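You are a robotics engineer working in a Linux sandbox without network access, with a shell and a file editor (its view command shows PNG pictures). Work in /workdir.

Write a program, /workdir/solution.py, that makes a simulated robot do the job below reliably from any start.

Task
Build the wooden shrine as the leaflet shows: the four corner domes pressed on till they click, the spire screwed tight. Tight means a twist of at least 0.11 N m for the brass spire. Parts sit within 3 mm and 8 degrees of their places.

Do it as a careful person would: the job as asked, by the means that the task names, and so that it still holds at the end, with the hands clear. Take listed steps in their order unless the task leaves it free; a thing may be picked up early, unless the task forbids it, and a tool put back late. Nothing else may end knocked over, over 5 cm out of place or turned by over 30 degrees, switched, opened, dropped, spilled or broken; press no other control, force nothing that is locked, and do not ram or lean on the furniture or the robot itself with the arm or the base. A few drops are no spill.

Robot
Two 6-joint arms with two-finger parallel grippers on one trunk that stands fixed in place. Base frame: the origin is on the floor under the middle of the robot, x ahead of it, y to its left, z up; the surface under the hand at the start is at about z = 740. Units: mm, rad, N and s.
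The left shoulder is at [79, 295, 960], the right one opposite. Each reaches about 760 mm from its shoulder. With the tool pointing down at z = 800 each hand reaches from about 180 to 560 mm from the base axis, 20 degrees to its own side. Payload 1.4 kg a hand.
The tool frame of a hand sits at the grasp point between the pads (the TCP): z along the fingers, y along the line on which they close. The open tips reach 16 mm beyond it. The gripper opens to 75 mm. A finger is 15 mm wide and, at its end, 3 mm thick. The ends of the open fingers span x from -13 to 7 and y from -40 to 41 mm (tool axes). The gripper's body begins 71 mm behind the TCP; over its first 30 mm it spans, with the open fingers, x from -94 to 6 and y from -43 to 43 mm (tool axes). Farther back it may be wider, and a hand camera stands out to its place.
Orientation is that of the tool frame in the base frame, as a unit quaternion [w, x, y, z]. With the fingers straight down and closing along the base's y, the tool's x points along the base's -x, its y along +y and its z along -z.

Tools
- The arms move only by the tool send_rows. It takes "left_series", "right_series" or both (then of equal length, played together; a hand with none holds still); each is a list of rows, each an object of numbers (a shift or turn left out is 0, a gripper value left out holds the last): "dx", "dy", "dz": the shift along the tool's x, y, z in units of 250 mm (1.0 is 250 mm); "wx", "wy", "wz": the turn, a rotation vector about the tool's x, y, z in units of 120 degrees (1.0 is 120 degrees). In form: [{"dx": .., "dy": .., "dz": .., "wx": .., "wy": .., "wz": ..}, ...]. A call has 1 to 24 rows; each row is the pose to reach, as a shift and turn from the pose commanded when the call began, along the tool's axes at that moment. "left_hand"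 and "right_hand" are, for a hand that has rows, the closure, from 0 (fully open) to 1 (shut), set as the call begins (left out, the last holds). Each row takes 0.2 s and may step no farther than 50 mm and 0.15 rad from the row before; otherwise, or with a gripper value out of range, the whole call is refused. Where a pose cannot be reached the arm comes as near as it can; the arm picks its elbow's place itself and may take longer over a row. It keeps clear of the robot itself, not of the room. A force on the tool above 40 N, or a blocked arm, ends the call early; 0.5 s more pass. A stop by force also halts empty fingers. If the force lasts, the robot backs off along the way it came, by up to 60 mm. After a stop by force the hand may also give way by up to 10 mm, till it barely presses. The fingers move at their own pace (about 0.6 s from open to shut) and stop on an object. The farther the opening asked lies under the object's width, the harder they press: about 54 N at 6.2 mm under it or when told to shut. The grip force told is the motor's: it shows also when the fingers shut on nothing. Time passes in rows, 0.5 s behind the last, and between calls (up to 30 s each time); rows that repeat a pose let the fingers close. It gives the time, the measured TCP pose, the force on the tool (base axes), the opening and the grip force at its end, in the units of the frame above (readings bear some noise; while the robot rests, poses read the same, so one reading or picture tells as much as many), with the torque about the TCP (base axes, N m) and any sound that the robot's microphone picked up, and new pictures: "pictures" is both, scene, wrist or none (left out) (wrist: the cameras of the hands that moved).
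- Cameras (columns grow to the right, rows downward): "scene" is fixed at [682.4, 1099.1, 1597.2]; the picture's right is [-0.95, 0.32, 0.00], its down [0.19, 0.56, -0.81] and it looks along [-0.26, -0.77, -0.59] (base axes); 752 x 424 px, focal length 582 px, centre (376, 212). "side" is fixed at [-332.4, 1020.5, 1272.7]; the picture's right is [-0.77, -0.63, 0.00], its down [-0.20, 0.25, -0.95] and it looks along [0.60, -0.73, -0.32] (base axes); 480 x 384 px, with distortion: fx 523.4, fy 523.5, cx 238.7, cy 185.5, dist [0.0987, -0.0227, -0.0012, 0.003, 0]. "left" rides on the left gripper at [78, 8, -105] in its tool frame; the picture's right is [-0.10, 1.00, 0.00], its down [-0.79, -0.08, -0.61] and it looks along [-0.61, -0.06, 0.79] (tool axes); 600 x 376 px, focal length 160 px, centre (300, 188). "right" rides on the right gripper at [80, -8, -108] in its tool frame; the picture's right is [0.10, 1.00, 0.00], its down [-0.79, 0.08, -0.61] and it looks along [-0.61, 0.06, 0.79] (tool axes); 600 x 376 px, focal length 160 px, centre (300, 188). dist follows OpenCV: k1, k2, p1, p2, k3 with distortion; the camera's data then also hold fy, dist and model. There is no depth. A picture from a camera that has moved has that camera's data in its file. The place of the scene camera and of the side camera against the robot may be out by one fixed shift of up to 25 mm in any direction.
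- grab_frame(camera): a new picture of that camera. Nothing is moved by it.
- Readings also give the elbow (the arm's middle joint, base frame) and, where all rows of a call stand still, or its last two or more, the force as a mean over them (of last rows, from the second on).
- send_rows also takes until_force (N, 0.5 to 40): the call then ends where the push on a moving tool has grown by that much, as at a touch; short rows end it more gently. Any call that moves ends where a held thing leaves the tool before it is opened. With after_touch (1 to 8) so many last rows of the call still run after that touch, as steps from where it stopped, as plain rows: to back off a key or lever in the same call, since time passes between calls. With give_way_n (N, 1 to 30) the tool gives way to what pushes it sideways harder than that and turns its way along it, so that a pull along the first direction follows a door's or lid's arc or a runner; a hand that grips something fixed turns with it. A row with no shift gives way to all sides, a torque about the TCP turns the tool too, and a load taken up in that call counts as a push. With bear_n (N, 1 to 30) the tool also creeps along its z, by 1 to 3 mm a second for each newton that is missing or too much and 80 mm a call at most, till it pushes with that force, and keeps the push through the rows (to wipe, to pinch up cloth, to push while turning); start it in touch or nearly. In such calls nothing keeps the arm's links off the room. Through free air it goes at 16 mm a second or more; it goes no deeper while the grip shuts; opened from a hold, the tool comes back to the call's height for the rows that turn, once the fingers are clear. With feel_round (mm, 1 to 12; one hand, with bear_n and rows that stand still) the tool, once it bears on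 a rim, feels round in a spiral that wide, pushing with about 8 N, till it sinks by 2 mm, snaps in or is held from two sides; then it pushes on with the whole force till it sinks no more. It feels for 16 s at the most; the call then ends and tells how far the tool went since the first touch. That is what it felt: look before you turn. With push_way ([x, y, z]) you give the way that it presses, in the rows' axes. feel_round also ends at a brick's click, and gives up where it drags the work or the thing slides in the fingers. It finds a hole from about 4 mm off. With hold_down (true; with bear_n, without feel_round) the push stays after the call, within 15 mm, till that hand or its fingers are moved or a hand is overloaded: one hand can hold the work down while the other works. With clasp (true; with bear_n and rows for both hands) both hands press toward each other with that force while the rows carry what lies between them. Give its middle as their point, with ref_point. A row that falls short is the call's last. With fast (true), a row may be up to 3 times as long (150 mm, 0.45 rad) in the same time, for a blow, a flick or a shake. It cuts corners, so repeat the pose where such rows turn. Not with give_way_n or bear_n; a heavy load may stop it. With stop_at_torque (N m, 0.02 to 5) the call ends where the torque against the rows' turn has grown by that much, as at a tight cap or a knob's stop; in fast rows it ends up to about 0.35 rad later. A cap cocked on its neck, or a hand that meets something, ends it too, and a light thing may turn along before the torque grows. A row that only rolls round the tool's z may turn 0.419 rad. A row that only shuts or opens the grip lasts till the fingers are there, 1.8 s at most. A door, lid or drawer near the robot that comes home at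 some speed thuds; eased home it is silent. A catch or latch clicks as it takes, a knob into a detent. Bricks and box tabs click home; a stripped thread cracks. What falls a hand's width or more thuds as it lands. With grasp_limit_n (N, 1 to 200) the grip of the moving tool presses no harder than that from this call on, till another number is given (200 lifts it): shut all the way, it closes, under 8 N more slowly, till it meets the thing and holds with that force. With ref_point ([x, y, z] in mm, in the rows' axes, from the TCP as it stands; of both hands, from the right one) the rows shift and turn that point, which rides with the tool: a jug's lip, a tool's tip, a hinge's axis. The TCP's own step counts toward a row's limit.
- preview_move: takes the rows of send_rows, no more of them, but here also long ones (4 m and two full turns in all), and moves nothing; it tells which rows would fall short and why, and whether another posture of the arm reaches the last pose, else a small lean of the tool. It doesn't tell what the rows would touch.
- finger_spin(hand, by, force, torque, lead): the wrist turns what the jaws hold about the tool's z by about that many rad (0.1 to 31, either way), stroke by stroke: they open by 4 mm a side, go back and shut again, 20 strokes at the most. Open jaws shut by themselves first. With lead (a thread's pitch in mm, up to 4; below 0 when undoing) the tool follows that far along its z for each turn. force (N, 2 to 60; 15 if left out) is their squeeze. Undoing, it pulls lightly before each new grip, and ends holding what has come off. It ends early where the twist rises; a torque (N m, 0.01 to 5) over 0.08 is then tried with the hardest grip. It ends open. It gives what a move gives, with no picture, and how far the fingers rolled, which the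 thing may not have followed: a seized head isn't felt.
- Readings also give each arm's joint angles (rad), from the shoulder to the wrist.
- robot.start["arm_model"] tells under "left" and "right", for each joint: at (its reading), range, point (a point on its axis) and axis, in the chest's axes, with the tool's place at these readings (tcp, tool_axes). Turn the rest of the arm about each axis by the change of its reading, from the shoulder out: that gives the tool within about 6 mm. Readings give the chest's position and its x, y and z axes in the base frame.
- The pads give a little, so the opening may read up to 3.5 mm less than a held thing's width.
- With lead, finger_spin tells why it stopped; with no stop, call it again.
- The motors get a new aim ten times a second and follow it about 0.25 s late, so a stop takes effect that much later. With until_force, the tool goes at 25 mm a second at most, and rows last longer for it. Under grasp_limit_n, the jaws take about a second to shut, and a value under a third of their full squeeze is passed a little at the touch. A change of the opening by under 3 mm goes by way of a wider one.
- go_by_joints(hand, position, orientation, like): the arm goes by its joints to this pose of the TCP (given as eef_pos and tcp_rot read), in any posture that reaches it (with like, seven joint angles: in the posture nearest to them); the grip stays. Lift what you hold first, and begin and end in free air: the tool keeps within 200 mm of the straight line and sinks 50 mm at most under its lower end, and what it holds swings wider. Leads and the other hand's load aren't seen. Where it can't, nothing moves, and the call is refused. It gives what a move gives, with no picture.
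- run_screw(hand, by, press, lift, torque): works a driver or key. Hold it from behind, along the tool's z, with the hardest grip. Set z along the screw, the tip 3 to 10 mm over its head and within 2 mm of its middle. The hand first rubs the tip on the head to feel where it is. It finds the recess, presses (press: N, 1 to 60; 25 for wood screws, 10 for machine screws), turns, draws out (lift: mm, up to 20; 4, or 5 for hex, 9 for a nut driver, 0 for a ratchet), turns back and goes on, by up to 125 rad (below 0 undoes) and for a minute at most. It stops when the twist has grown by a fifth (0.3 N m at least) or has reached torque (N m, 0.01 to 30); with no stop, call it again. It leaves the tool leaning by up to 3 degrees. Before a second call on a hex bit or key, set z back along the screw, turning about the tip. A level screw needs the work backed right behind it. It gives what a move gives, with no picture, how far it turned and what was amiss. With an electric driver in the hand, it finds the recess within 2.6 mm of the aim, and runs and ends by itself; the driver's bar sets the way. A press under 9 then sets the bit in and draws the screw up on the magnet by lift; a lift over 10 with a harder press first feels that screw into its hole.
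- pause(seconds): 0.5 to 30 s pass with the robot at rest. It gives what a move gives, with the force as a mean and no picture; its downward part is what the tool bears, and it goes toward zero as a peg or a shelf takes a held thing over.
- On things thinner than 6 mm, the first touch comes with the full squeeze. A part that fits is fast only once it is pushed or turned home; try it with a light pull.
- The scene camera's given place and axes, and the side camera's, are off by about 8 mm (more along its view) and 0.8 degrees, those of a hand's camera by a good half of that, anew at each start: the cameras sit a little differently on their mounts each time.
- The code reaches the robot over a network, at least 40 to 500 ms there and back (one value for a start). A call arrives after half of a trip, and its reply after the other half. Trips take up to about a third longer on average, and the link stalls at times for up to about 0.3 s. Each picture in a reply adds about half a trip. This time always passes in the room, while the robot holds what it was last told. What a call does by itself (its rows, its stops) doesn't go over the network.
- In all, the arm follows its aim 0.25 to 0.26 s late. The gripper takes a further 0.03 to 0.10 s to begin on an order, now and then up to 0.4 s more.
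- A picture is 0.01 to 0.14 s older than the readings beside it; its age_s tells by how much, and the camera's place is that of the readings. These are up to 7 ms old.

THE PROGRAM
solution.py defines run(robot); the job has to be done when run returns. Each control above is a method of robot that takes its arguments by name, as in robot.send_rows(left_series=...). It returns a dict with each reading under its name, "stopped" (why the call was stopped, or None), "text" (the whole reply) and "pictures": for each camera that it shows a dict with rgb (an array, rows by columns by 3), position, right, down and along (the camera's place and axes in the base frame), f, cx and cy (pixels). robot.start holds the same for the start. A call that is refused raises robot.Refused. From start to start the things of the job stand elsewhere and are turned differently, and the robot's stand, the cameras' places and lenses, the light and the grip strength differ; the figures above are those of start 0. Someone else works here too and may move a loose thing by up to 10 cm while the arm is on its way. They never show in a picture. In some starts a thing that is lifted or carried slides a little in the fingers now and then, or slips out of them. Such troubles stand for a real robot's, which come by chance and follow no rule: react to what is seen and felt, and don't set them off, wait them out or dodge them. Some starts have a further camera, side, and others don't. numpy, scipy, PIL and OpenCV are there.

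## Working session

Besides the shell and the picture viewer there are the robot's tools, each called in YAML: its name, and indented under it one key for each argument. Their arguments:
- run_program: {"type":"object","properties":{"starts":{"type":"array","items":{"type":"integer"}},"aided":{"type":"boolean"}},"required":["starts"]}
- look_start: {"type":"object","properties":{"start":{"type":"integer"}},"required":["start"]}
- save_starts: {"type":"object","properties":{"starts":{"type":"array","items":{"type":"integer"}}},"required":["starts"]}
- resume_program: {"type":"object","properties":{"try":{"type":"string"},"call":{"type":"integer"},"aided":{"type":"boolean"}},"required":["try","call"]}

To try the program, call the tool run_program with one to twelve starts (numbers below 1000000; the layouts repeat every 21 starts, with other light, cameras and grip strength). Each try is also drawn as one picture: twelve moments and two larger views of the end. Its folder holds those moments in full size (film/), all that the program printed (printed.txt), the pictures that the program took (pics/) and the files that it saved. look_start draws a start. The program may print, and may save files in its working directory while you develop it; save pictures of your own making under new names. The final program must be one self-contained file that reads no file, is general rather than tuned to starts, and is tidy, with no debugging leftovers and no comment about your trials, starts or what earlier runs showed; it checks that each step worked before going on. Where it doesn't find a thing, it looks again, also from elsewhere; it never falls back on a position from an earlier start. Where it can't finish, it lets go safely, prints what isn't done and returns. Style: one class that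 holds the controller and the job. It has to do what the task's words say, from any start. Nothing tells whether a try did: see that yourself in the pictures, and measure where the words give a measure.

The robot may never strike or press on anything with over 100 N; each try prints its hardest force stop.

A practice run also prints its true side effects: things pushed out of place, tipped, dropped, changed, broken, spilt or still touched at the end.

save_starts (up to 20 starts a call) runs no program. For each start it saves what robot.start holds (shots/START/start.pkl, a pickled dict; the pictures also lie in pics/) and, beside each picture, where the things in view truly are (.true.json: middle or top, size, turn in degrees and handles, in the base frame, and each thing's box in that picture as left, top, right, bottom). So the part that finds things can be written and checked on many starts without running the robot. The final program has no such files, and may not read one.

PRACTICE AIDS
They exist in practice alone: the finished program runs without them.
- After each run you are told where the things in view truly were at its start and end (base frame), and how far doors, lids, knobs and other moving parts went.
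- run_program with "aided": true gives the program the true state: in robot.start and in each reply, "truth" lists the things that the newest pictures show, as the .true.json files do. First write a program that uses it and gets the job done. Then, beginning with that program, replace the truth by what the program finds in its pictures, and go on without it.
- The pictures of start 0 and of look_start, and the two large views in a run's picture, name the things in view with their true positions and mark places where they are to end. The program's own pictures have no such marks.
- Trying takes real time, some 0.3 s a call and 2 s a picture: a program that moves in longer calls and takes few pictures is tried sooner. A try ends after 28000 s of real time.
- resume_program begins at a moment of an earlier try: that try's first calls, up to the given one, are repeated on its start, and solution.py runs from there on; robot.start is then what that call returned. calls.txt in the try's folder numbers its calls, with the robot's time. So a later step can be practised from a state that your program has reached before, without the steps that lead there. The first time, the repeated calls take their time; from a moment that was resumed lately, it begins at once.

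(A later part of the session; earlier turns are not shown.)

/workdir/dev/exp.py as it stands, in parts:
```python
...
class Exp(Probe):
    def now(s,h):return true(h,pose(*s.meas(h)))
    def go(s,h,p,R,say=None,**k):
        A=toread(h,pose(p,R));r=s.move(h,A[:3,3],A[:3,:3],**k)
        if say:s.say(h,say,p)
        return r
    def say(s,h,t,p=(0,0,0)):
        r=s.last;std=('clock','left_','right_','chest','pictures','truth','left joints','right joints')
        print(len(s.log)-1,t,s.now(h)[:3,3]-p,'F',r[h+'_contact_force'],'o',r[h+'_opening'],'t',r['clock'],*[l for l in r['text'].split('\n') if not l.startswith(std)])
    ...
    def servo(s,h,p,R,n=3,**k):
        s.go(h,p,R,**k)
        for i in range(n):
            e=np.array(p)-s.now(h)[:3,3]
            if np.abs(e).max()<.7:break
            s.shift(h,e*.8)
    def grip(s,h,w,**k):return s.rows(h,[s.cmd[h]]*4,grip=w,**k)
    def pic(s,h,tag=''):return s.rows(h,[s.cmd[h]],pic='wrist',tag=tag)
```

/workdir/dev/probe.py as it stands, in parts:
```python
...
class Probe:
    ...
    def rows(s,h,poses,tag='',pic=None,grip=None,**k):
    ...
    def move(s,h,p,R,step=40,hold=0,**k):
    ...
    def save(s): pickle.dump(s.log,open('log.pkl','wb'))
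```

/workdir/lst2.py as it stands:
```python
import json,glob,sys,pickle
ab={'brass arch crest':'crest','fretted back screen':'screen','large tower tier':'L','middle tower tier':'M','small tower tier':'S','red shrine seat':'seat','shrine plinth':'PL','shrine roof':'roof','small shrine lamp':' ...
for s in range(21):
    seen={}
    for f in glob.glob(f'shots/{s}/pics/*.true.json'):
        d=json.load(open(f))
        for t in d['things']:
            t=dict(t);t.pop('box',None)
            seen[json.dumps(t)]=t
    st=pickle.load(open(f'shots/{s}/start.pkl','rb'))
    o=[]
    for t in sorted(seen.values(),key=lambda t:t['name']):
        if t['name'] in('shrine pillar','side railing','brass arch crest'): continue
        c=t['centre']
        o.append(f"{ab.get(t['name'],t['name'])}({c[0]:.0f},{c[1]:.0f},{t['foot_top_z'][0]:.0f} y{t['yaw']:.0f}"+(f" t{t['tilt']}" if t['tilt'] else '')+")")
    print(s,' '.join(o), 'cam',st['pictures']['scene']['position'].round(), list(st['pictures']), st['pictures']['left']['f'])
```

```bash
cd /workdir && python3 lst2.py; cat solution.py | head -60; cat dev/show.py
```

```text
0 screen(495,-260,752 y-90) L(374,415,749 y-98) M(533,448,740 y25 t13) seat(318,36,749 y-103) PL(479,40,749 y-90) roof(520,245,749 y-90) lamp(597,-429,740 y-32) lamp(326,-333,749 y8) S(443,432,749 y99) cam [ 682. 1099. 1597.] ['scene', 'right', 'left', 'side'] 159.9
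1 screen(495,-410,752 y-90) L(326,247,749 y28) M(390,79,749 y-84) seat(256,-344,740 y85) PL(479,-110,749 y-90) roof(520,95,749 y-90) lamp(433,-229,749 y169) lamp(650,-473,740 y-6) S(453,236,749 y163) cam [ 812.  332. 1626.] ['scene', 'right', 'left', 'side'] 159.9
2 screen(545,-410,752 y-90) L(679,231,740 y28 t8) M(315,212,740 y66 t9) seat(605,-142,749 y-125) PL(378,-118,740 y-85 t3) roof(570,95,749 y-90) lamp(322,-342,740 y80) lamp(456,-565,740 y-41) S(583,314,740 y70 t10) cam [ 180.  517. 1672.] ['scene', 'right', 'left', 'side'] 159.9
3 screen(495,-460,752 y-90) L(405,2,749 y-85) M(481,250,740 y-110 t12) seat(263,-489,740 y-180) PL(479,-160,749 y-90) roof(520,45,749 y-90) lamp(374,-276,749 y-47) lamp(256,-242,740 y-141) S(400,105,749 y-90) cam [ 896.   59. 1621.] ['scene', 'right', 'left', 'side'] 159.9
4 screen(495,-310,752 y-90) L(594,429,740 y31 t6) M(391,400,740 y164 t14) seat(266,-9,740 y-76 t15) PL(486,-35,749 y-103) roof(520,195,749 y-90) lamp(457,-393,749 y66) lamp(622,-278,740 y105) S(270,194,740 y-135 t11) cam [ 898.  672. 1914.] ['scene', 'right', 'left', 'side'] 159.9
5 screen(545,-310,752 y-90) L(639,402,740 y151 t10) M(488,336,749 y-180) seat(326,-82,740 y-119 t13) PL(529,-10,749 y-90) roof(570,195,749 y-90) lamp(349,-378,749 y21) lamp(385,-167,749 y-16) S(374,-5,749 y-99) cam [ 893.  292. 1673.] ['scene', 'right', 'left', 'side'] 159.9
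6 screen(445,-460,752 y-90) L(501,244,740 y-122 t10) M(681,170,740 y32) seat(348,-550,749 y-97) PL(429,-160,749 y-90) roof(380,40,749 y17) lamp(211,-225,740 y146) lamp(415,-579,740 y-154) S(312,212,749 y-65) cam [ 655.  460. 1548.] ['scene', 'right', 'left', 'side'] 159.9
7 screen(445,-310,752 y-90) L(450,409,740 y-58 t8) M(622,282,740 y78) seat(318,-334,749 y42) PL(429,-10,749 y-90) roof(457,236,749 y83) lamp(210,-81,740 y-20) lamp(287,17,749 y42) S(307,338,749 y20) cam [ 756.  649. 1413.] ['scene', 'right', 'left', 'side'] 159.9
8 screen(495,-460,752 y-90) L(567,221,749 y23) M(442,176,749 y178) seat(279,-449,740 y-47 t14) PL(479,-160,749 y-90) roof(520,45,749 y-90) lamp(373,-340,749 y35) lamp(529,-513,749 y170) S(326,209,749 y175) cam [ 643.  526. 1448.] ['scene', 'right', 'left', 'side'] 159.9
9 screen(495,-360,752 y-90) L(551,335,749 y-111) M(291,99,749 y-162) seat(280,-369,740 y46 t14) PL(368,-61,749 y97) roof(520,145,749 y-90) lamp(428,-535,740 y70) lamp(390,-420,749 y-22) S(570,-74,749 y38) cam [ 595.  545. 1595.] ['scene', 'right', 'left', 'side'] 159.9
10 screen(445,-260,752 y-90) L(670,288,740 y-8) M(387,419,749 y166) seat(294,-51,749 y79) PL(429,40,749 y-90) roof(467,220,749 y-8) lamp(587,-321,736 y91 t87) lamp(208,-12,740 y-116) S(278,377,749 y52) cam [ 724. 1030. 1673.] ['scene', 'right', 'left', 'side'] 159.9
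11 screen(495,-360,752 y-90) L(631,337,740 y90 t11) M(451,308,749 y-127) seat(364,-40,749 y6) PL(500,-93,749 y-179) roof(520,145,749 y-90) lamp(327,-414,749 y-56) lamp(364,-144,749 y-10) S(356,261,749 y-145) cam [ 868.  141. 1699.] ['scene', 'right', 'left', 'side'] 159.9
12 screen(445,-460,752 y-90) L(453,270,740 y151 t7) M(245,189,749 y-74) seat(292,-191,749 y-176) PL(429,-160,749 y-90) roof(470,45,749 y-90) lamp(406,-571,740 y-19) lamp(305,-534,749 y119) S(351,166,749 y-126) cam [ 656.  577. 1392.] ['scene', 'right', 'left', 'side'] 159.9
13 screen(495,-410,752 y-90) L(664,192,740 y-56) M(421,247,749 y-30) seat(344,-226,749 y85) PL(479,-110,749 y-90) roof(520,95,749 y-90) lamp(516,-495,749 y-31) lamp(460,-224,749 y-62) S(405,116,749 y56) cam [ 710.  496. 1470.] ['scene', 'right', 'left', 'side'] 159.9
14 screen(543,-404,752 y-90) L(512,278,749 y79) M(323,196,740 y60 t10) seat(667,-556,740 y173) PL(529,-103,749 y-90) roof(571,101,749 y-90) lamp(414,-136,749 y31) lamp(394,-536,736 y-18 t87) S(394,55,749 y-85) cam [ 787.  406. 1656.] ['scene', 'right', 'left', 'side'] 159.9
15 screen(545,-310,752 y-90) L(774,290,740 y97) M(359,309,749 y-22) seat(385,-60,749 y-4) PL(529,-10,749 y-90) roof(570,195,749 y-90) lamp(511,-442,740 y180) lamp(307,-164,734 y-88 t87) S(389,20,749 y-152) cam [ 780.  535. 1582.] ['scene', 'right', 'left', 'side'] 159.9
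16 screen(495,-310,752 y-90) L(562,372,749 y77) M(600,265,749 y8) seat(478,-472,740 y170) PL(479,-10,749 y-90) roof(338,326,749 y-24) lamp(336,-325,749 y-17) lamp(388,-211,749 y72) S(297,50,749 y-96) cam [ 912. -349. 1618.] ['scene', 'right', 'left', 'side'] 159.9
17 screen(495,-410,752 y-90) L(579,261,749 y83) M(397,117,749 y-107) seat(420,-532,740 y158 t18) PL(479,-110,749 y-90) roof(520,95,749 y-90) lamp(529,-335,749 y-169) lamp(507,-497,749 y-45) S(329,176,749 y1) cam [ 852.  114. 1663.] ['scene', 'right', 'left', 'side'] 159.9
18 screen(495,-410,752 y-90) L(605,306,740 y137 t8) M(315,250,749 y-87) seat(316,-229,749 y142) PL(479,-110,749 y-90) roof(520,95,749 y-90) lamp(462,-339,749 y-135) lamp(426,-529,740 y-98) S(272,-95,740 y-68 t13) cam [ 672. -566. 1674.] ['scene', 'right', 'left', 'side'] 159.9
19 screen(495,-260,752 y-90) L(474,437,749 y142) M(393,232,749 y-4) seat(302,-132,749 y134) PL(479,40,749 y-90) roof(520,245,749 y-90) lamp(646,-208,740 y-39) lamp(459,-211,749 y-94) S(650,343,740 y-78) cam [ 828.  638. 1411.] ['scene', 'right', 'left', 'side'] 159.9
20 screen(495,-310,752 y-90) L(715,269,740 y-84) M(360,316,749 y-2) seat(266,150,740 y-30 t10) PL(479,-10,749 y-90) roof(520,195,749 y-90) lamp(559,-175,749 y106) lamp(410,-428,740 y44) S(344,-29,749 y152) cam [ 402.  706. 1457.] ['scene', 'right', 'left', 'side'] 159.9
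import sys; sys.path.insert(0,'/workdir/dev')
from exp import *
def run(robot):
    P=Exp(robot)
    def pick(h,p,R,w,lift=50):
        p=np.array(p,float)
        P.go(h,p+[0,0,lift],R,grip=w);P.servo(h,p,R);P.grip(h,0,pic='wrist');P.say(h,'grip',p);P.go(h,p+[0,0,lift],R,pic='wrist')
    def back(h,p,R,w,rim,lift=50,off=(0,0)):
        p=np.array(p,float)
        P.go(h,p+[0,0,lift],R);P.servo(h,p+[*off,rim+3],R)
        c,Rc=P.cmd[h]
        P.rows(h,[(c+[0,0,-z],Rc) for z in(3,6,9,12)]);P.say(h,'down',p)
        if P.now(h)[2,3]-p[2]>rim-2 and rim>2:
            P.rows(h,[(c+[(1+i*.25)*np.cos(i*1.1),(1+i*.25)*np.sin(i*1.1),-12],Rc) for i in range(22)]+[(c+[0,0,-12],Rc)]);P.say(h,'wig',p)
        P.rows(h,[(c+[0,0,-rim-10],Rc)]*2);P.say(h,'home',p)
        P.rows(h,[(c+[0,0,-rim-3],Rc)]*2)
        P.grip(h,w);P.go(h,p+[0,0,lift],R)
    try:
        print(robot.preview_move(left_series=[dict(dx=.1)])['text'])
        h='right';o='left'
        P.go(o,[330,170,900],ori(-80,70))
        R=ori(0,25);p=[575,-177,874.]
        P.go(h,[400,-177,950],R);pick(h,p,R,45,70);P.go(h,[330,70,1000],ori(50,25));P.pic(o);P.say(h,'show pillar');P.go(h,[500,-100,980],R);back(h,p,R,45,8,70,(1.5,0))
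        R=ori(90,0);p=[420,-259,796.]
        P.go(h,[420,-200,940],R);pick(h,p,R,30);P.go(h,[330,40,900],ori(0,0));P.pic(o);P.say(h,'show rail');P.go(h,[330,40,900],ori(90,0));P.pic(o);back(h,p,R,30,8,50,(1.5,0))
        p=[495,-135,790.]
        P.go(h,[420,-135,880],R);R=ori(-75,0);R=ori(-90,0);P.go(h,[420,-135,880],ori(0,0));P.go(h,[495,-135,880],R);pick(h,p,R,30);P.go(h,[400,-100,900],R);P.go(h,[330,40,890],ori(0,0));P.pic(o);P.say(h,'show crest');P.go(h,[330,40,890],ori(90,0));P.pic(o);P.go(h,[400,-100,900],ori(0,0));P.go(h,[400,-100,900],R);back(h,p,R,30,6,50,(1.5,0))
        P.go(h,[330,-170,900],ori(0,20));P.go(h,[330,-170,900],ori(80,70),grip=75)
        h,o=o,h
        P.go(h,[330,200,900],ori(0,0))
        for n,p,R,w in(('dome',[414.7,217.4,749+20],ori(0,0),40),('spire',[385.7,271.4,749+24],ori(0,0),45),('tier',[443,432,749+19],ori(9,0),70),('seat',[318,36,749+21],ori(-13,0),70)):
            pick(h,p,R,w);P.go(h,[330,-40,880],ori(-50,0));P.pic(o);P.say(h,'show '+n);P.go(h,[330,-90,900],ori(-70,70));P.pic(o);P.go(h,[330,100,900],ori(-20,0));back(h,p,R,w,0)
        p=[520,245,749+50];R=ori(0,20)
        P.go(h,[400,245,900],R);pick(h,p,R,40,70);P.go(h,[330,0,940],ori(-50,20));P.pic(o);P.say(h,'show roof');P.go(h,[330,-40,950],ori(-70,80));P.pic(o);P.pic(h)
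    finally: P.save()
import pickle,sys,numpy as np,cv2
# show.py run cols scale l,t,r,b idx...   (pictures are turned upright)
log=pickle.load(open(sys.argv[1]+'/log.pkl','rb'))
cols=int(sys.argv[2]);sc=float(sys.argv[3]);crop=None
outs=[]
for a in sys.argv[4:]:
    if ',' in a: crop=list(map(int,a.split(',')));continue
    e=log[int(a)];im=e['reply']['pictures'][e['h']]['rgb']
    l,t,r,b=crop;im=im[t:b,l:r][::-1,::-1,::-1]
    im=cv2.resize(im,None,fx=sc,fy=sc,interpolation=cv2.INTER_CUBIC)
    im=(255*(im/255.)**.75).astype('uint8')
    cv2.putText(im,a,(3,15),0,.5,(255,0,0),1);outs.append(im)
H=max(o.shape[0] for o in outs);W=max(o.shape[1] for o in outs)
outs=[np.pad(o,((0,H-o.shape[0]),(0,W-o.shape[1]),(0,0))) for o in outs]
while len(outs)%cols:outs.append(outs[0]*0)
cv2.imwrite('/workdir/v/a.png',np.vstack([np.hstack(outs[i:i+cols]) for i in range(0,len(outs),cols)]))
```

```bash
cd /workdir && python3 -c "
import pickle
log=pickle.load(open('runs/010_start0/log.pkl','rb'))
print([ (i,e.get('h','')[:1]) for i,e in enumerate(log) if i and e['reply'].get('pictures')])
print(log[5]['reply']['text']); print(log[5]['reply'].keys())
"; python3 -c "
import cv2,numpy as np
a=[cv2.imread(f'/workdir/start0/pics/000_{n}.png') for n in('left','right')]
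cv2.imwrite('/workdir/v/a.png',np.hstack(a))"
```

```text
[(8, 'r'), (9, 'r'), (11, 'l'), (28, 'r'), (29, 'r'), (31, 'l'), (33, 'l'), (52, 'r'), (53, 'r'), (56, 'l'), (58, 'l'), (80, 'l'), (81, 'l'), (83, 'r'), (85, 'r'), (100, 'l'), (101, 'l'), (103, 'r'), (105, 'r'), (122, 'l'), (123, 'l'), (125, 'r'), (127, 'r'), (141, 'l'), (142, 'l'), (144, 'r'), (146, 'r'), (160, 'l'), (161, 'l'), (163, 'r'), (165, 'r'), (166, 'l')]
clock: 8.9
left_eef_pos: [327.5, 169.1, 906.8]
left_tcp_rot: [0.453, 0.527, 0.616, -0.37]
left_contact_force: [-0.6, 0.1, 0.1]
left_torque: [0.04, 0.05, -0.01]
left_opening: 75.0
left_gripper_force: 0.3
left_joint angles: [-0.044, -0.023, 0.0, 2.492, 0.288, 0.346, -1.189]
left_elbow: [74.0, 301.0, 1224.0]
right_eef_pos: [573.9, -176.4, 874.0]
right_tcp_rot: [0.223, -0.015, 0.975, 0.007]
right_contact_force: [3.7, 0.9, 0.3]
right_torque: [-0.03, 0.0, -0.03]
right_opening: 45.0
right_gripper_force: 0.0
right_joint angles: [0.248, 0.827, 0.0, 1.1, 0.773, 1.658, 0.195]
right_elbow: [268.1, -247.1, 1138.8]
right joints allow a turn about the tool's z of: [1.92, -2.269]
chest position: [0.0, -0.0, 959.9]
chest axes: [[1.0, 0.0, 0.0], [0.0, 1.0, 0.0], [0.0, 0.0, 1.0]]
dict_keys(['stopped', 'text', 'clock', 'left_eef_pos', 'left_tcp_rot', 'left_contact_force', 'left_torque', 'left_opening', 'left_gripper_force', 'left_joint angles', 'left_elbow', 'right_eef_pos', 'right_tcp_rot', 'right_contact_force', 'right_torque', 'right_opening', 'right_gripper_force', 'right_joint angles', 'right_elbow', "right joints allow a turn about the tool's z of", 'chest position', 'chest axes', 'truth', 'pictures'])
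```

View /workdir/v/a.png

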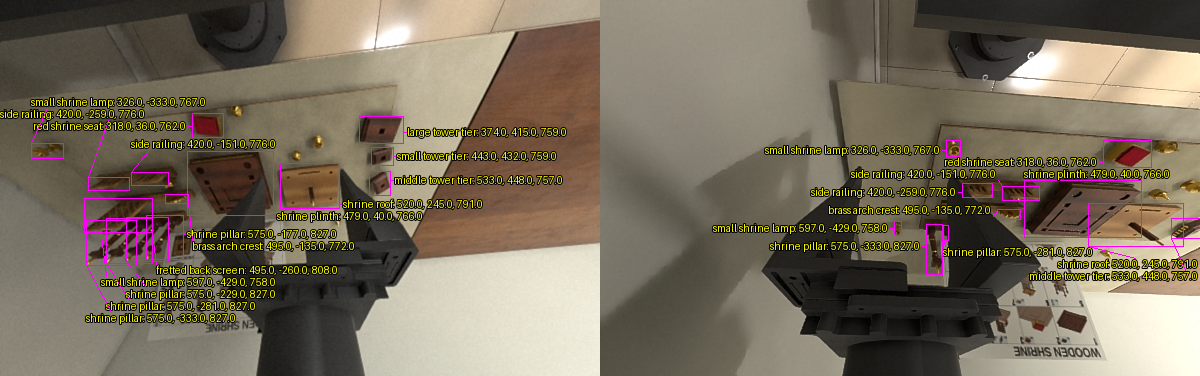

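```bash
cd /workdir && cat > solution.py <<'EOF'
import sys; sys.path.insert(0,'/workdir/dev')
from exp import *
def run(robot):
    P=Exp(robot)
    def pick(h,p,R,w,lift=50,**k):
        p=np.array(p,float)
        P.go(h,p+[0,0,lift],R,grip=w);P.servo(h,p,R);P.grip(h,0,pic='wrist',**k);P.say(h,'grip',p);e=P.now(h)[:3,3]-p;P.go(h,p+[0,0,lift],R)
        return e
    try:
        h='left';R=ori(0,0)
        P.go(h,[400,245,900],R);pick(h,[520,245,799],R,40,30);P.go(h,[490,290,829],R);P.go(h,[490,290,795],R);P.say(h,'put',[490,290,799]);c=P.now(h)[:3,3];P.grip(h,40);P.go(h,[490,290,880],R)
        e=pick(h,[385.7,271.4,749+15],R,45,120)
        p=np.array([c[0]+e[0],c[1],749+84+15+e[2]])
        P.go(h,p+[0,0,20],R);P.servo(h,p+[0,0,4],R);P.pic(h);P.say(h,'above',p)
        c,Rc=P.cmd[h]
        P.rows(h,[(c+[0,0,-z],Rc) for z in(3,6,9,12,15)],pic='wrist');P.say(h,'down',p)
        P.rows(h,[(c+[(1+i*.25)*np.cos(i*1.1),(1+i*.25)*np.sin(i*1.1),-15],Rc) for i in range(22)]+[(c+[0,0,-15],Rc)],pic='wrist');P.say(h,'wig',p)
        for k in range(8):
            P.rows(h,[(c+[0,0,-15-k*.4],Rz(-a)@Rc) for a in np.linspace(-1.2*(k>0),1.2,19)[1:]],pic='wrist',stop_at_torque=.4);P.say(h,'turn',p);print(P.last['left_torque'],P.last['left_joint angles'][-1])
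            if P.last['stopped']:break
            P.grip(h,40);P.rows(h,[(c+[0,0,-10-k*.4],Rz(a)@Rc) for a in np.linspace(-1.2,1.2,19)[1:]],pic='wrist');P.grip(h,0,grasp_limit_n=15);P.say(h,'regrip',p)
        P.grip(h,40);P.go(h,[400,245,920],R,pic='wrist')
        h='right'
        R=ori(0,25)
        P.go(h,[400,-134,900],R);P.go(h,[451.7,-134.5,900],R);R=ori(0,25)
        P.go(h,[298,106,900],ori(50,25));R=ori(50,25)
        e=pick(h,[297.8,106,749+16],R,40,130)
        R=ori(0,25);P.go(h,[400,-300,950],R)
        p=np.array([575,-333,902+16+e[2]])
        P.go(h,p+[0,0,20],R);P.servo(h,p+[0,0,4],R);P.pic(h);P.say(h,'above',p)
        c,Rc=P.cmd[h]
        P.rows(h,[(c+[0,0,-z],Rc) for z in(3,6,9,12,15)],pic='wrist');P.say(h,'down',p)
        P.rows(h,[(c+[(1+i*.25)*np.cos(i*1.1),(1+i*.25)*np.sin(i*1.1),-15],Rc) for i in range(22)]+[(c+[0,0,-15],Rc)],pic='wrist');P.say(h,'wig',p)
        for z in(25,35,45,55,65,80):
            P.go(h,p+[0,0,4-z],R,pic='wrist');P.say(h,'press %d'%z,p)
            if 'click' in P.last['text']:break
        P.go(h,P.now(h)[:3,3],R);P.grip(h,40);P.go(h,[520,-333,980],R,pic='wrist')
    finally: P.save()
EOF
```

```text
(no output)
```

run_program:
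  starts: [0]
  aided: true

```text
start 0: the program ran to its end; ended at 171 s after 85 calls; force stops 0; side effects: none; picture: runs/011_start0/film.png
truly, at the start (base frame, mm): shrine plinth middle [479.0, 40.0, 766.0], turned -90.0 degrees; red shrine seat middle [318.0, 36.0, 762.0], turned -103.0 degrees; fretted back screen middle [495.0, -260.0, 808.0], turned -90.0 degrees; side railing middle [420.0, -151.0, 776.0], turned -90.0 degrees; small shrine lamp middle [597.0, -429.0, 758.0], turned -32.0 degrees; side railing middle [420.0, -259.0, 776.0], turned -90.0 degrees; small shrine lamp middle [326.0, -333.0, 767.0], turned 8.0 degrees; shrine pillar middle [575.0, -177.0, 827.0], turned -90.0 degrees; shrine pillar middle [575.0, -229.0, 827.0], turned -90.0 degrees; shrine pillar middle [575.0, -281.0, 827.0], turned -90.0 degrees; shrine pillar middle [575.0, -333.0, 827.0], turned -90.0 degrees; shrine roof middle [520.0, 245.0, 791.0], turned -90.0 degrees; large tower tier middle [374.0, 415.0, 759.0], turned -98.0 degrees; middle tower tier middle [533.0, 448.0, 757.0], turned 25.0 degrees; small tower tier middle [443.0, 432.0, 759.0], turned 99.0 degrees; brass arch crest middle [495.0, -135.0, 772.0], turned -90.0 degrees
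truly, at the end (base frame, mm): shrine plinth middle [479.0, 40.0, 766.0], turned -90.0 degrees; red shrine seat middle [318.0, 36.0, 762.0], turned -103.0 degrees; fretted back screen middle [495.0, -260.0, 808.0], turned -90.0 degrees; side railing middle [420.0, -151.0, 776.0], turned -90.0 degrees; small shrine lamp middle [597.0, -429.0, 758.0], turned -32.0 degrees; side railing middle [420.0, -259.0, 776.0], turned -90.0 degrees; small shrine lamp middle [326.0, -333.0, 767.0], turned 8.0 degrees; shrine pillar middle [575.0, -177.0, 827.0], turned -90.0 degrees; shrine pillar middle [575.0, -229.0, 827.0], turned -90.0 degrees; shrine pillar middle [575.0, -281.0, 827.0], turned -90.0 degrees; shrine pillar middle [575.0, -333.0, 828.0], turned -90.0 degrees; shrine roof middle [493.0, 290.0, 791.0], turned -90.0 degrees; large tower tier middle [374.0, 415.0, 759.0], turned -98.0 degrees; middle tower tier middle [533.0, 448.0, 757.0], turned 25.0 degrees; small tower tier middle [443.0, 432.0, 759.0], turned 99.0 degrees; brass arch crest middle [495.0, -135.0, 772.0], turned -90.0 degrees
7 grip [ 1.4  0.9 -0.3] F [4.5, -0.8, 0.8] o 11.5 t 7.5
10 put [ 5.4 -0.7 -0.6] F [3.5, -0.2, 1.6] o 11.5 t 10.1
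18 grip [0.4 0.  1.4] F [-1.2, 0.8, 4.0] o 24.6 t 19.7
23 above [-0.6 -0.4  3.4] F [0.3, -0.5, 0.4] o 24.6 t 24.6
24 down [ 0.6  0.5 -8.9] F [2.1, -0.1, 0.9] o 24.6 t 26.3
25 wig [ 0.6  0.5 -9.2] F [-6.5, -0.2, -0.6] o 24.5 t 31.5
26 turn [ 1.4  2.1 -8.1] F [1.4, -0.6, 3.3] o 24.5 t 35.7
[0.28, -0.31, 0.09] -1.075
29 regrip [-1.1 -1.2 -8.2] F [-1.2, 0.1, 0.3] o 25.3 t 44.3
30 turn [-0.3  2.8 -8.5] F [4.4, -1.4, 0.7] o 25.1 t 48.5
[0.11, -0.17, 0.1] -1.08
33 regrip [ -0.9  -1.5 -11.1] F [-2.1, -0.3, 0.1] o 25.1 t 57.0
34 turn [  0.6   2.1 -11.8] F [1.5, -0.6, 1.2] o 25.0 t 61.1
[0.07, -0.15, 0.07] -1.075
37 regrip [  0.5  -0.6 -11.5] F [1.4, -0.2, 0.2] o 25.0 t 69.3
38 turn [  0.8   2.5 -12. ] F [4.9, -0.3, 2.4] o 24.8 t 73.5
[0.05, -0.03, 0.11] -1.08
41 regrip [ -0.5  -0.9 -10. ] F [-3.5, -1.0, 0.1] o 25.0 t 81.5
42 turn [  0.4   3.2 -10.8] F [5.5, -0.3, 2.4] o 25.0 t 85.7
[0.03, -0.1, 0.07] -1.08
45 regrip [ -0.1  -1.  -12. ] F [-1.0, 0.9, -1.3] o 25.0 t 94.3
46 turn [  0.8   2.6 -12.9] F [2.9, -0.4, 1.4] o 24.8 t 98.5
[0.09, -0.09, 0.03] -1.079
49 regrip [ -0.1  -0.6 -11.3] F [1.3, 0.4, 0.7] o 25.0 t 106.7
50 turn [  0.7   2.9 -12.4] F [-4.7, 1.0, 0.4] o 25.0 t 110.9
[0.12, -0.14, 0.09] -1.08
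53 regrip [  0.1  -0.5 -12.1] F [0.1, -0.4, 1.1] o 25.0 t 119.1
54 turn [  1.8   4.5 -12.8] F [9.9, -0.2, 0.7] o 25.0 t 123.3
[0.06, 0.08, 0.1] -1.082
57 regrip [ -0.1  -2.  -11.7] F [1.4, -0.1, 0.0] o 25.0 t 131.6
66 grip [ 0.3  0.4 -0.1] F [-1.0, -0.4, 1.5] o 21.8 t 145.7
74 above [0.9 0.3 4.4] F [-2.7, 2.1, -0.7] o 21.8 t 155.4
75 down [ 1.8 -1.8 -8.4] F [4.2, 0.2, 2.2] o 21.8 t 157.0 heard: snap
76 wig [ 1.2 -1.1 -8.5] F [-4.8, 0.4, -1.5] o 21.8 t 162.2
77 press 25 [ 0.7 -0.7 -8.9] F [4.9, -0.2, 5.8] o 21.8 t 163.1
78 press 35 [ 4.8 -1.2 -9.6] F [7.8, -0.5, 6.2] o 21.8 t 163.9
79 press 45 [  9.3   1.3 -10.4] F [-4.4, 0.0, 6.5] o 21.8 t 164.7
80 press 55 [ 17.4   1.  -11. ] F [3.2, 0.2, 12.0] o 21.8 t 165.5
81 press 65 [ 24.1   1.  -12.3] F [3.1, 0.4, 14.2] o 21.8 t 166.3
82 press 80 [ 30.3   0.3 -14.3] F [-4.1, 1.5, 13.6] o 21.8 t 167.2
```

```bash
cd /workdir && ls runs/011_start0 runs/011_start0/film; python3 dev/show.py runs/011_start0 6 2.5 255,130,345,230 23 24 25 26 28 32 36 40 44 48 52 56 74 75 77 82 85 59
```

```text
runs/011_start0:
calls.txt
film
film.png
log.pkl
pics
printed.txt
solution.py

runs/011_start0/film:
00_0s.png
01_12s.png
02_31s.png
03_44s.png
04_57s.png
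05_75s.png
06_88s.png
07_107s.png
08_119s.png
09_138s.png
10_162s.png
11_171s.png
```

View /workdir/v/a.png

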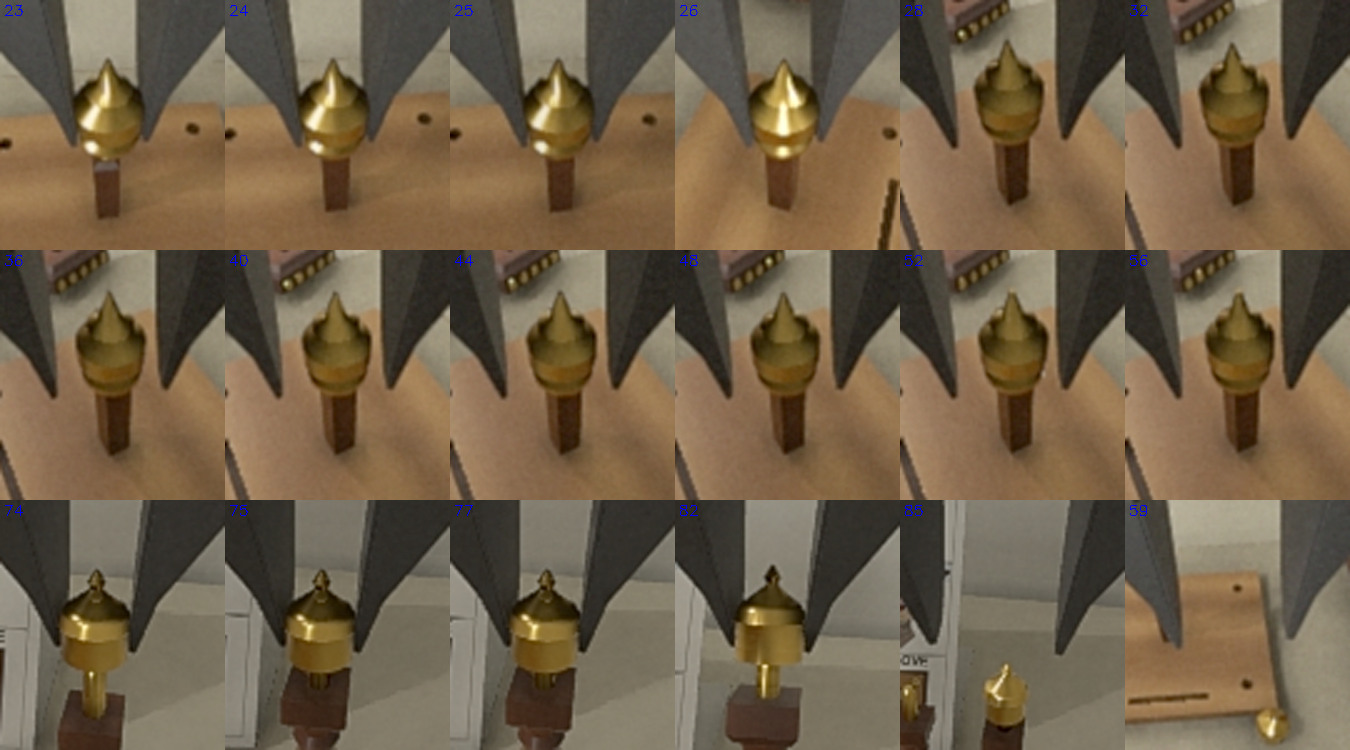

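View /workdir/runs/011_start0/film.png

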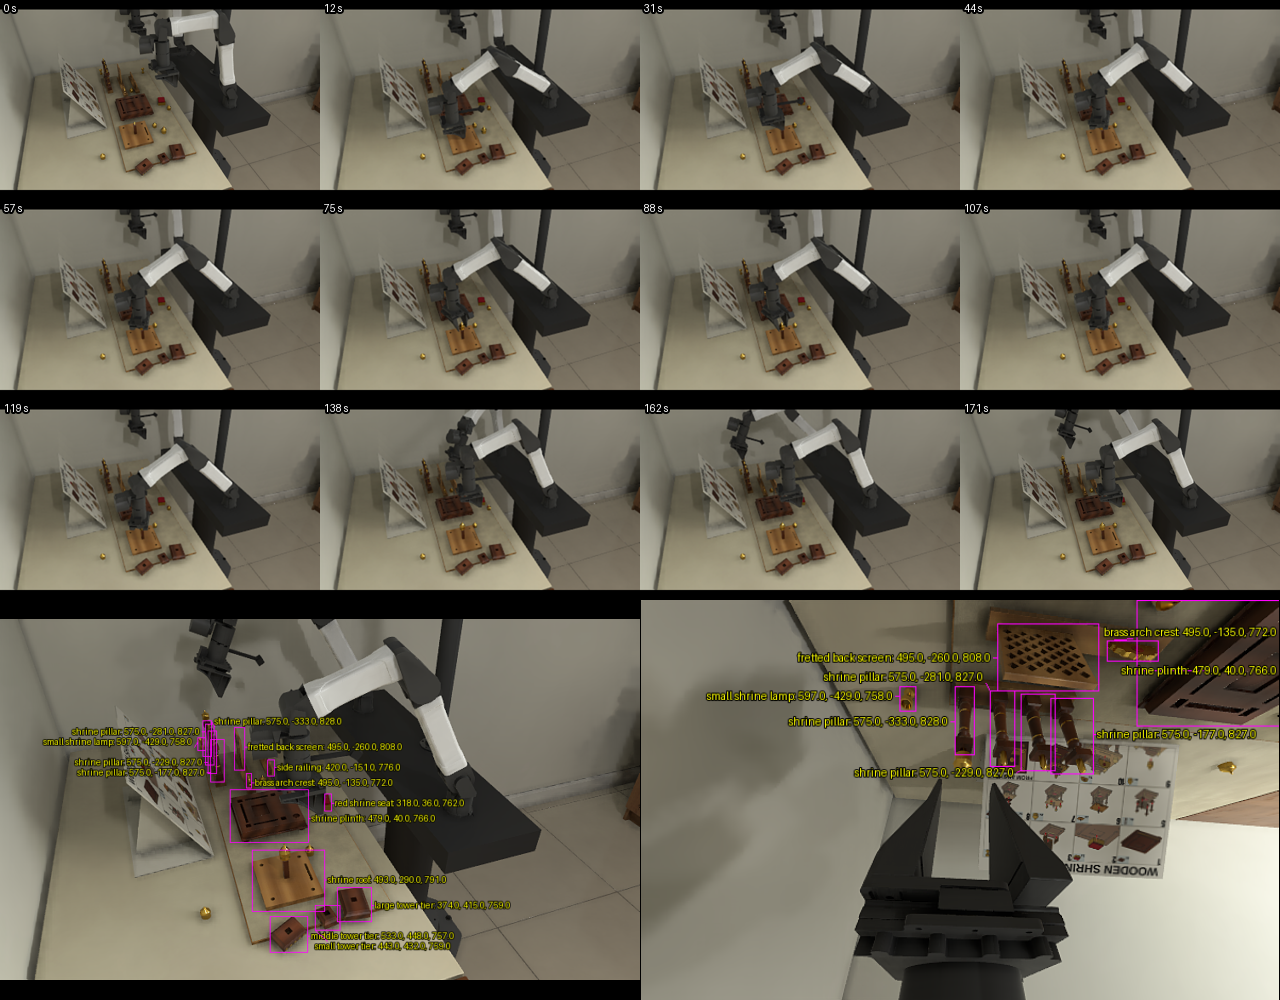

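```bash
cd /workdir && sed -n 24,30p runs/011_start0/calls.txt | cut -c1-150; cat > solution.py <<'EOF'
import sys; sys.path.insert(0,'/workdir/dev')
from exp import *
def run(robot):
    P=Exp(robot)
    log=pickle.load(open('/workdir/runs/011_start0/log.pkl','rb'))
    P.cmd['left']=log[25]['cmd']
    h='left';p=np.array([493,290,849.])
    try:
        P.pic(h);P.say(h,'begin',p)
        for k in range(10):
            P.last=r=robot.finger_spin(hand=h,by=3.14,force=12,lead=1.0,torque=0.3);P.log.append(dict(tag='',h=h,cmd=None,reply=r))
            P.say(h,'spin',p);print(P.last['left_torque'],P.last['left_joint angles'][-1])
            r=robot.grab_frame(camera=h);P.log.append(dict(tag='',h=h,cmd=None,reply=r));print([(t['centre'],t['yaw']) for t in r['truth'] if t['name']=='shrine roof'], list(r))
    finally: P.save()
EOF
```

```text
24 26.3 s send_rows
25 31.5 s send_rows
26 35.7 s send_rows
27 37.7 s send_rows
28 41.9 s send_rows
29 44.3 s send_rows
30 48.5 s send_rows
```

resume_program:
  try: "011_start0"
  call: 25
  aided: true

```text
start 0: the program ran to its end; ended at 192 s after 21 calls; force stops 0; side effects: none; picture: runs/012_start0/film.png
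truly, at the start (base frame, mm): shrine plinth middle [479.0, 40.0, 766.0], turned -90.0 degrees; red shrine seat middle [318.0, 36.0, 762.0], turned -103.0 degrees; fretted back screen middle [495.0, -260.0, 808.0], turned -90.0 degrees; side railing middle [420.0, -151.0, 776.0], turned -90.0 degrees; small shrine lamp middle [597.0, -429.0, 758.0], turned -32.0 degrees; side railing middle [420.0, -259.0, 776.0], turned -90.0 degrees; small shrine lamp middle [326.0, -333.0, 767.0], turned 8.0 degrees; shrine pillar middle [575.0, -177.0, 827.0], turned -90.0 degrees; shrine pillar middle [575.0, -229.0, 827.0], turned -90.0 degrees; shrine pillar middle [575.0, -281.0, 827.0], turned -90.0 degrees; shrine pillar middle [575.0, -333.0, 827.0], turned -90.0 degrees; shrine roof middle [520.0, 245.0, 791.0], turned -90.0 degrees; large tower tier middle [374.0, 415.0, 759.0], turned -98.0 degrees; middle tower tier middle [533.0, 448.0, 757.0], turned 25.0 degrees; small tower tier middle [443.0, 432.0, 759.0], turned 99.0 degrees; brass arch crest middle [495.0, -135.0, 772.0], turned -90.0 degrees
truly, at the end (base frame, mm): shrine plinth middle [479.0, 40.0, 766.0], turned -90.0 degrees; red shrine seat middle [318.0, 36.0, 762.0], turned -103.0 degrees; fretted back screen middle [495.0, -260.0, 808.0], turned -90.0 degrees; side railing middle [420.0, -151.0, 776.0], turned -90.0 degrees; small shrine lamp middle [597.0, -429.0, 758.0], turned -32.0 degrees; side railing middle [420.0, -259.0, 776.0], turned -90.0 degrees; small shrine lamp middle [326.0, -333.0, 767.0], turned 8.0 degrees; shrine pillar middle [575.0, -177.0, 827.0], turned -90.0 degrees; shrine pillar middle [575.0, -229.0, 827.0], turned -90.0 degrees; shrine pillar middle [575.0, -281.0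, 827.0], turned -90.0 degrees; shrine pillar middle [575.0, -333.0, 827.0], turned -90.0 degrees; shrine roof middle [504.0, 293.0, 791.0], turned -89.0 degrees; large tower tier middle [374.0, 415.0, 759.0], turned -98.0 degrees; middle tower tier middle [533.0, 448.0, 757.0], turned 25.0 degrees; small tower tier middle [443.0, 432.0, 759.0], turned 99.0 degrees; brass arch crest middle [495.0, -135.0, 772.0], turned -90.0 degrees
1 begin [ 3.3 -0.3 -8.6] F [-4.1, -0.6, 0.8] o 24.5 t 32.3
2 spin [  4.8  -2.6 -28.4] F [-0.9, 1.7, 1.1] o 74.7 t 95.2 fingers rolled: 1.78 strokes: 4
[0.02, 0.01, -0.03] -2.051
[([497.0, 289.0, 791.0], -91.0)] ['stopped', 'text', 'taken', 'truth', 'pictures']
4 spin [  7.9  -9.5 -53.8] F [0.7, -0.7, 0.2] o 47.2 t 155.3 fingers rolled: 0.052 strokes: 3 stopped: the arm has no room for the strokes
[0.09, 0.16, -0.04] -2.056
[([493.0, 293.0, 792.0], -90.0)] ['stopped', 'text', 'taken', 'truth', 'pictures']
6 spin [ -1.9 -10.2 -54.8] F [-0.1, -1.0, -0.3] o 0.0 t 176.7 fingers rolled: 0.0 strokes: 0 stopped: the grip shut on nothing
[0.01, 0.03, 0.01] -2.047
[([504.0, 293.0, 791.0], -89.0)] ['stopped', 'text', 'taken', 'truth', 'pictures']
8 spin [ -1.9 -10.2 -54.8] F [0.5, -0.4, 0.0] o 0.0 t 178.8 fingers rolled: 0.0 strokes: 0 stopped: the jaws are shut, and hold nothing
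[0.0, -0.01, 0.0] -2.047
[([504.0, 293.0, 791.0], -89.0)] ['stopped', 'text', 'taken', 'truth', 'pictures']
10 spin [ -1.9 -10.2 -54.9] F [0.9, 0.2, 0.5] o 0.0 t 181.0 fingers rolled: 0.0 strokes: 0 stopped: the jaws are shut, and hold nothing
[0.02, 0.01, -0.01] -2.047
[([504.0, 293.0, 791.0], -89.0)] ['stopped', 'text', 'taken', 'truth', 'pictures']
12 spin [ -2.  -10.2 -54.9] F [1.0, 0.2, 0.0] o 0.0 t 183.2 fingers rolled: 0.0 strokes: 0 stopped: the jaws are shut, and hold nothing
[-0.01, 0.03, -0.02] -2.047
[([504.0, 293.0, 791.0], -89.0)] ['stopped', 'text', 'taken', 'truth', 'pictures']
14 spin [ -2.  -10.2 -54.9] F [0.5, -0.1, -0.3] o 0.0 t 185.4 fingers rolled: 0.0 strokes: 0 stopped: the jaws are shut, and hold nothing
[0.01, -0.01, 0.01] -2.047
[([504.0, 293.0, 791.0], -89.0)] ['stopped', 'text', 'taken', 'truth', 'pictures']
16 spin [ -2.  -10.2 -54.9] F [0.8, -1.0, -0.3] o 0.0 t 187.6 fingers rolled: 0.0 strokes: 0 stopped: the jaws are shut, and hold nothing
[0.04, 0.0, 0.0] -2.047
[([504.0, 293.0, 791.0], -89.0)] ['stopped', 'text', 'taken', 'truth', 'pictures']
18 spin [ -2.  -10.2 -54.9] F [-0.2, 0.6, 0.1] o 0.0 t 189.8 fingers rolled: 0.0 strokes: 0 stopped: the jaws are shut, and hold nothing
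[0.03, -0.01, -0.01] -2.047
[([504.0, 293.0, 791.0], -89.0)] ['stopped', 'text', 'taken', 'truth', 'pictures']
20 spin [ -2.  -10.2 -54.9] F [0.1, -0.1, -1.3] o 0.0 t 191.9 fingers rolled: 0.0 strokes: 0 stopped: the jaws are shut, and hold nothing
[0.03, -0.01, -0.01] -2.047
[([504.0, 293.0, 791.0], -89.0)] ['stopped', 'text', 'taken', 'truth', 'pictures']
```

```bash
cd /workdir && cat > solution.py <<'EOF'
import sys; sys.path.insert(0,'/workdir/dev')
from exp import *
def run(robot):
    P=Exp(robot)
    log=pickle.load(open('/workdir/runs/011_start0/log.pkl','rb'))
    P.cmd['left']=log[25]['cmd']
    h='left';p=np.array([493,290,849.])
    c,Rc=log[23]['cmd']
    tr=lambda:print(P.last['left_torque'],[(t['centre'],t['yaw']) for t in P.last['truth'] if t['name']=='shrine roof'])
    try:
        P.pic(h);P.say(h,'begin',p)
        for k in range(18):
            P.rows(h,[(c+[0,0,-22],Rz(-a)@Rc) for a in np.linspace(-1.2*(k>0),1.2,19)[1:]],pic='wrist');P.say(h,'turn',p);tr()
            if k in(0,2,8):
                P.move(h,c+[0,0,15],Rz(-1.2)@Rc,step=8,pic='wrist');P.say(h,'pull',p);tr();P.move(h,c+[0,0,-18],Rz(-1.2)@Rc,step=8)
            P.move(h,c+[0,0,-12],Rz(-1.2)@Rc)
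            P.grip(h,40);P.rows(h,[(c+[0,0,-12],Rz(a)@Rc) for a in np.linspace(-1.2,1.2,19)[1:]],pic='wrist');P.grip(h,0,grasp_limit_n=30)
        P.grip(h,40);P.go(h,[400,245,920],Rc,pic='wrist')
    finally: P.save()
EOF
```

```text
(no output)
```

resume_program:
  try: "011_start0"
  call: 25
  aided: true

```text
start 0: the program ran to its end; ended at 280 s after 99 calls; force stops 0; side effects: none; picture: runs/013_start0/film.png
truly, at the start (base frame, mm): shrine plinth middle [479.0, 40.0, 766.0], turned -90.0 degrees; red shrine seat middle [318.0, 36.0, 762.0], turned -103.0 degrees; fretted back screen middle [495.0, -260.0, 808.0], turned -90.0 degrees; side railing middle [420.0, -151.0, 776.0], turned -90.0 degrees; small shrine lamp middle [597.0, -429.0, 758.0], turned -32.0 degrees; side railing middle [420.0, -259.0, 776.0], turned -90.0 degrees; small shrine lamp middle [326.0, -333.0, 767.0], turned 8.0 degrees; shrine pillar middle [575.0, -177.0, 827.0], turned -90.0 degrees; shrine pillar middle [575.0, -229.0, 827.0], turned -90.0 degrees; shrine pillar middle [575.0, -281.0, 827.0], turned -90.0 degrees; shrine pillar middle [575.0, -333.0, 827.0], turned -90.0 degrees; shrine roof middle [520.0, 245.0, 791.0], turned -90.0 degrees; large tower tier middle [374.0, 415.0, 759.0], turned -98.0 degrees; middle tower tier middle [533.0, 448.0, 757.0], turned 25.0 degrees; small tower tier middle [443.0, 432.0, 759.0], turned 99.0 degrees; brass arch crest middle [495.0, -135.0, 772.0], turned -90.0 degrees
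truly, at the end (base frame, mm): shrine plinth middle [479.0, 40.0, 766.0], turned -90.0 degrees; red shrine seat middle [318.0, 36.0, 762.0], turned -103.0 degrees; fretted back screen middle [495.0, -260.0, 808.0], turned -90.0 degrees; side railing middle [420.0, -151.0, 776.0], turned -90.0 degrees; small shrine lamp middle [597.0, -429.0, 758.0], turned -32.0 degrees; side railing middle [420.0, -259.0, 776.0], turned -90.0 degrees; small shrine lamp middle [326.0, -333.0, 767.0], turned 8.0 degrees; shrine pillar middle [575.0, -177.0, 827.0], turned -90.0 degrees; shrine pillar middle [575.0, -229.0, 827.0], turned -90.0 degrees; shrine pillar middle [575.0, -281.0, 827.0], turned -90.0 degrees; shrine pillar middle [575.0, -333.0, 827.0], turned -90.0 degrees; shrine roof middle [492.0, 291.0, 791.0], turned 87.0 degrees; large tower tier middle [374.0, 415.0, 759.0], turned -98.0 degrees; middle tower tier middle [533.0, 449.0, 757.0], turned 25.0 degrees; small tower tier middle [443.0, 432.0, 759.0], turned 99.0 degrees; brass arch crest middle [495.0, -135.0, 772.0], turned -90.0 degrees
1 begin [ 3.3 -0.3 -8.6] F [-4.1, -0.6, 0.8] o 24.5 t 32.3
2 turn [ 4.4 -0.2 -8.5] F [6.0, -0.6, 5.1] o 24.5 t 36.5
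[0.17, -0.22, 0.06] [([495.0, 289.0, 791.0], -90.0)]
3 pull [ 1.2 -1.4  9.5] F [-0.5, 0.8, -3.8] o 24.5 t 38.1
[0.02, 0.0, 0.04] [([492.0, 286.0, 808.0], -91.0)]
9 turn [  2.6  -1.5 -12.2] F [4.0, -2.1, 2.3] o 24.5 t 53.0
[0.22, -0.23, 0.08] [([493.0, 287.0, 791.0], -90.0)]
14 turn [  1.9  -0.9 -13.8] F [7.1, -1.6, 2.3] o 24.2 t 65.7
[-0.06, -0.16, 0.07] [([493.0, 288.0, 791.0], -90.0)]
15 pull [ 0.4 -0.1  7.4] F [-1.2, -0.1, -3.7] o 24.2 t 67.4
[0.05, -0.05, 0.02] [([493.0, 288.0, 811.0], -91.0)]
21 turn [  2.1   1.2 -13.5] F [9.1, -2.0, 0.6] o 24.3 t 82.7
[0.25, -0.17, 0.07] [([494.0, 288.0, 791.0], -91.0)]
26 turn [  2.4   0.9 -13.1] F [6.9, -1.5, 2.8] o 24.5 t 95.7
[0.08, -0.19, 0.11] [([494.0, 288.0, 791.0], -91.0)]
31 turn [  2.2   0.1 -14.5] F [-0.7, -1.1, 2.8] o 24.3 t 108.5
[0.16, -0.25, 0.06] [([494.0, 288.0, 791.0], -91.0)]
36 turn [  2.2   0.8 -12.9] F [4.5, -0.6, 1.8] o 24.5 t 121.2
[0.05, -0.16, 0.07] [([495.0, 288.0, 791.0], -91.0)]
41 turn [  2.   -0.3 -13. ] F [8.4, -0.8, 2.3] o 24.6 t 134.2
[0.0, 0.05, 0.11] [([494.0, 288.0, 791.0], -90.0)]
46 turn [  4.3   5.1 -14.7] F [3.6, 0.0, 1.3] o 24.6 t 147.1
[0.0, -0.24, 0.17] [([496.0, 296.0, 791.0], -138.0)]
47 pull [0.1 1.6 8.1] F [3.3, 0.1, -2.8] o 24.6 t 148.7
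[0.04, 0.0, 0.02] [([492.0, 291.0, 813.0], -139.0)]
53 turn [  3.3   3.4 -15.8] F [3.8, 0.2, 2.2] o 24.2 t 163.0
[0.02, -0.06, 0.21] [([496.0, 292.0, 791.0], 128.0)]
58 turn [  4.9   6.  -13.5] F [4.1, 0.3, 2.2] o 24.2 t 176.3
[-0.03, -0.09, 0.15] [([500.0, 288.0, 791.0], 34.0)]
63 turn [  3.7   3.1 -14.8] F [5.7, -0.2, 1.3] o 24.3 t 189.1
[0.02, -0.1, 0.17] [([494.0, 296.0, 791.0], -53.0)]
68 turn [  6.6   3.3 -15. ] F [3.3, -0.2, 1.8] o 25.0 t 202.2
[0.01, -0.13, 0.12] [([502.0, 286.0, 791.0], -166.0)]
73 turn [  4.6   4.3 -15.2] F [11.4, -0.4, 0.9] o 25.3 t 215.2
[-0.03, 0.13, 0.17] [([496.0, 295.0, 791.0], 97.0)]
78 turn [  6.3   4.9 -15.4] F [-3.3, 2.1, 1.7] o 24.8 t 228.3
[-0.08, -0.19, 0.23] [([502.0, 288.0, 791.0], 3.0)]
83 turn [  4.4   4.1 -15.1] F [7.3, -0.5, 1.9] o 25.0 t 241.2
[0.02, -0.03, 0.21] [([496.0, 295.0, 791.0], -89.0)]
88 turn [  5.    3.4 -14.4] F [3.5, -0.6, 1.6] o 24.5 t 254.0
[-0.02, -0.1, 0.23] [([501.0, 285.0, 791.0], 178.0)]
93 turn [  5.1   3.9 -14.9] F [5.1, 0.6, 2.2] o 24.6 t 266.9
[0.03, -0.14, 0.22] [([497.0, 294.0, 791.0], 88.0)]
```

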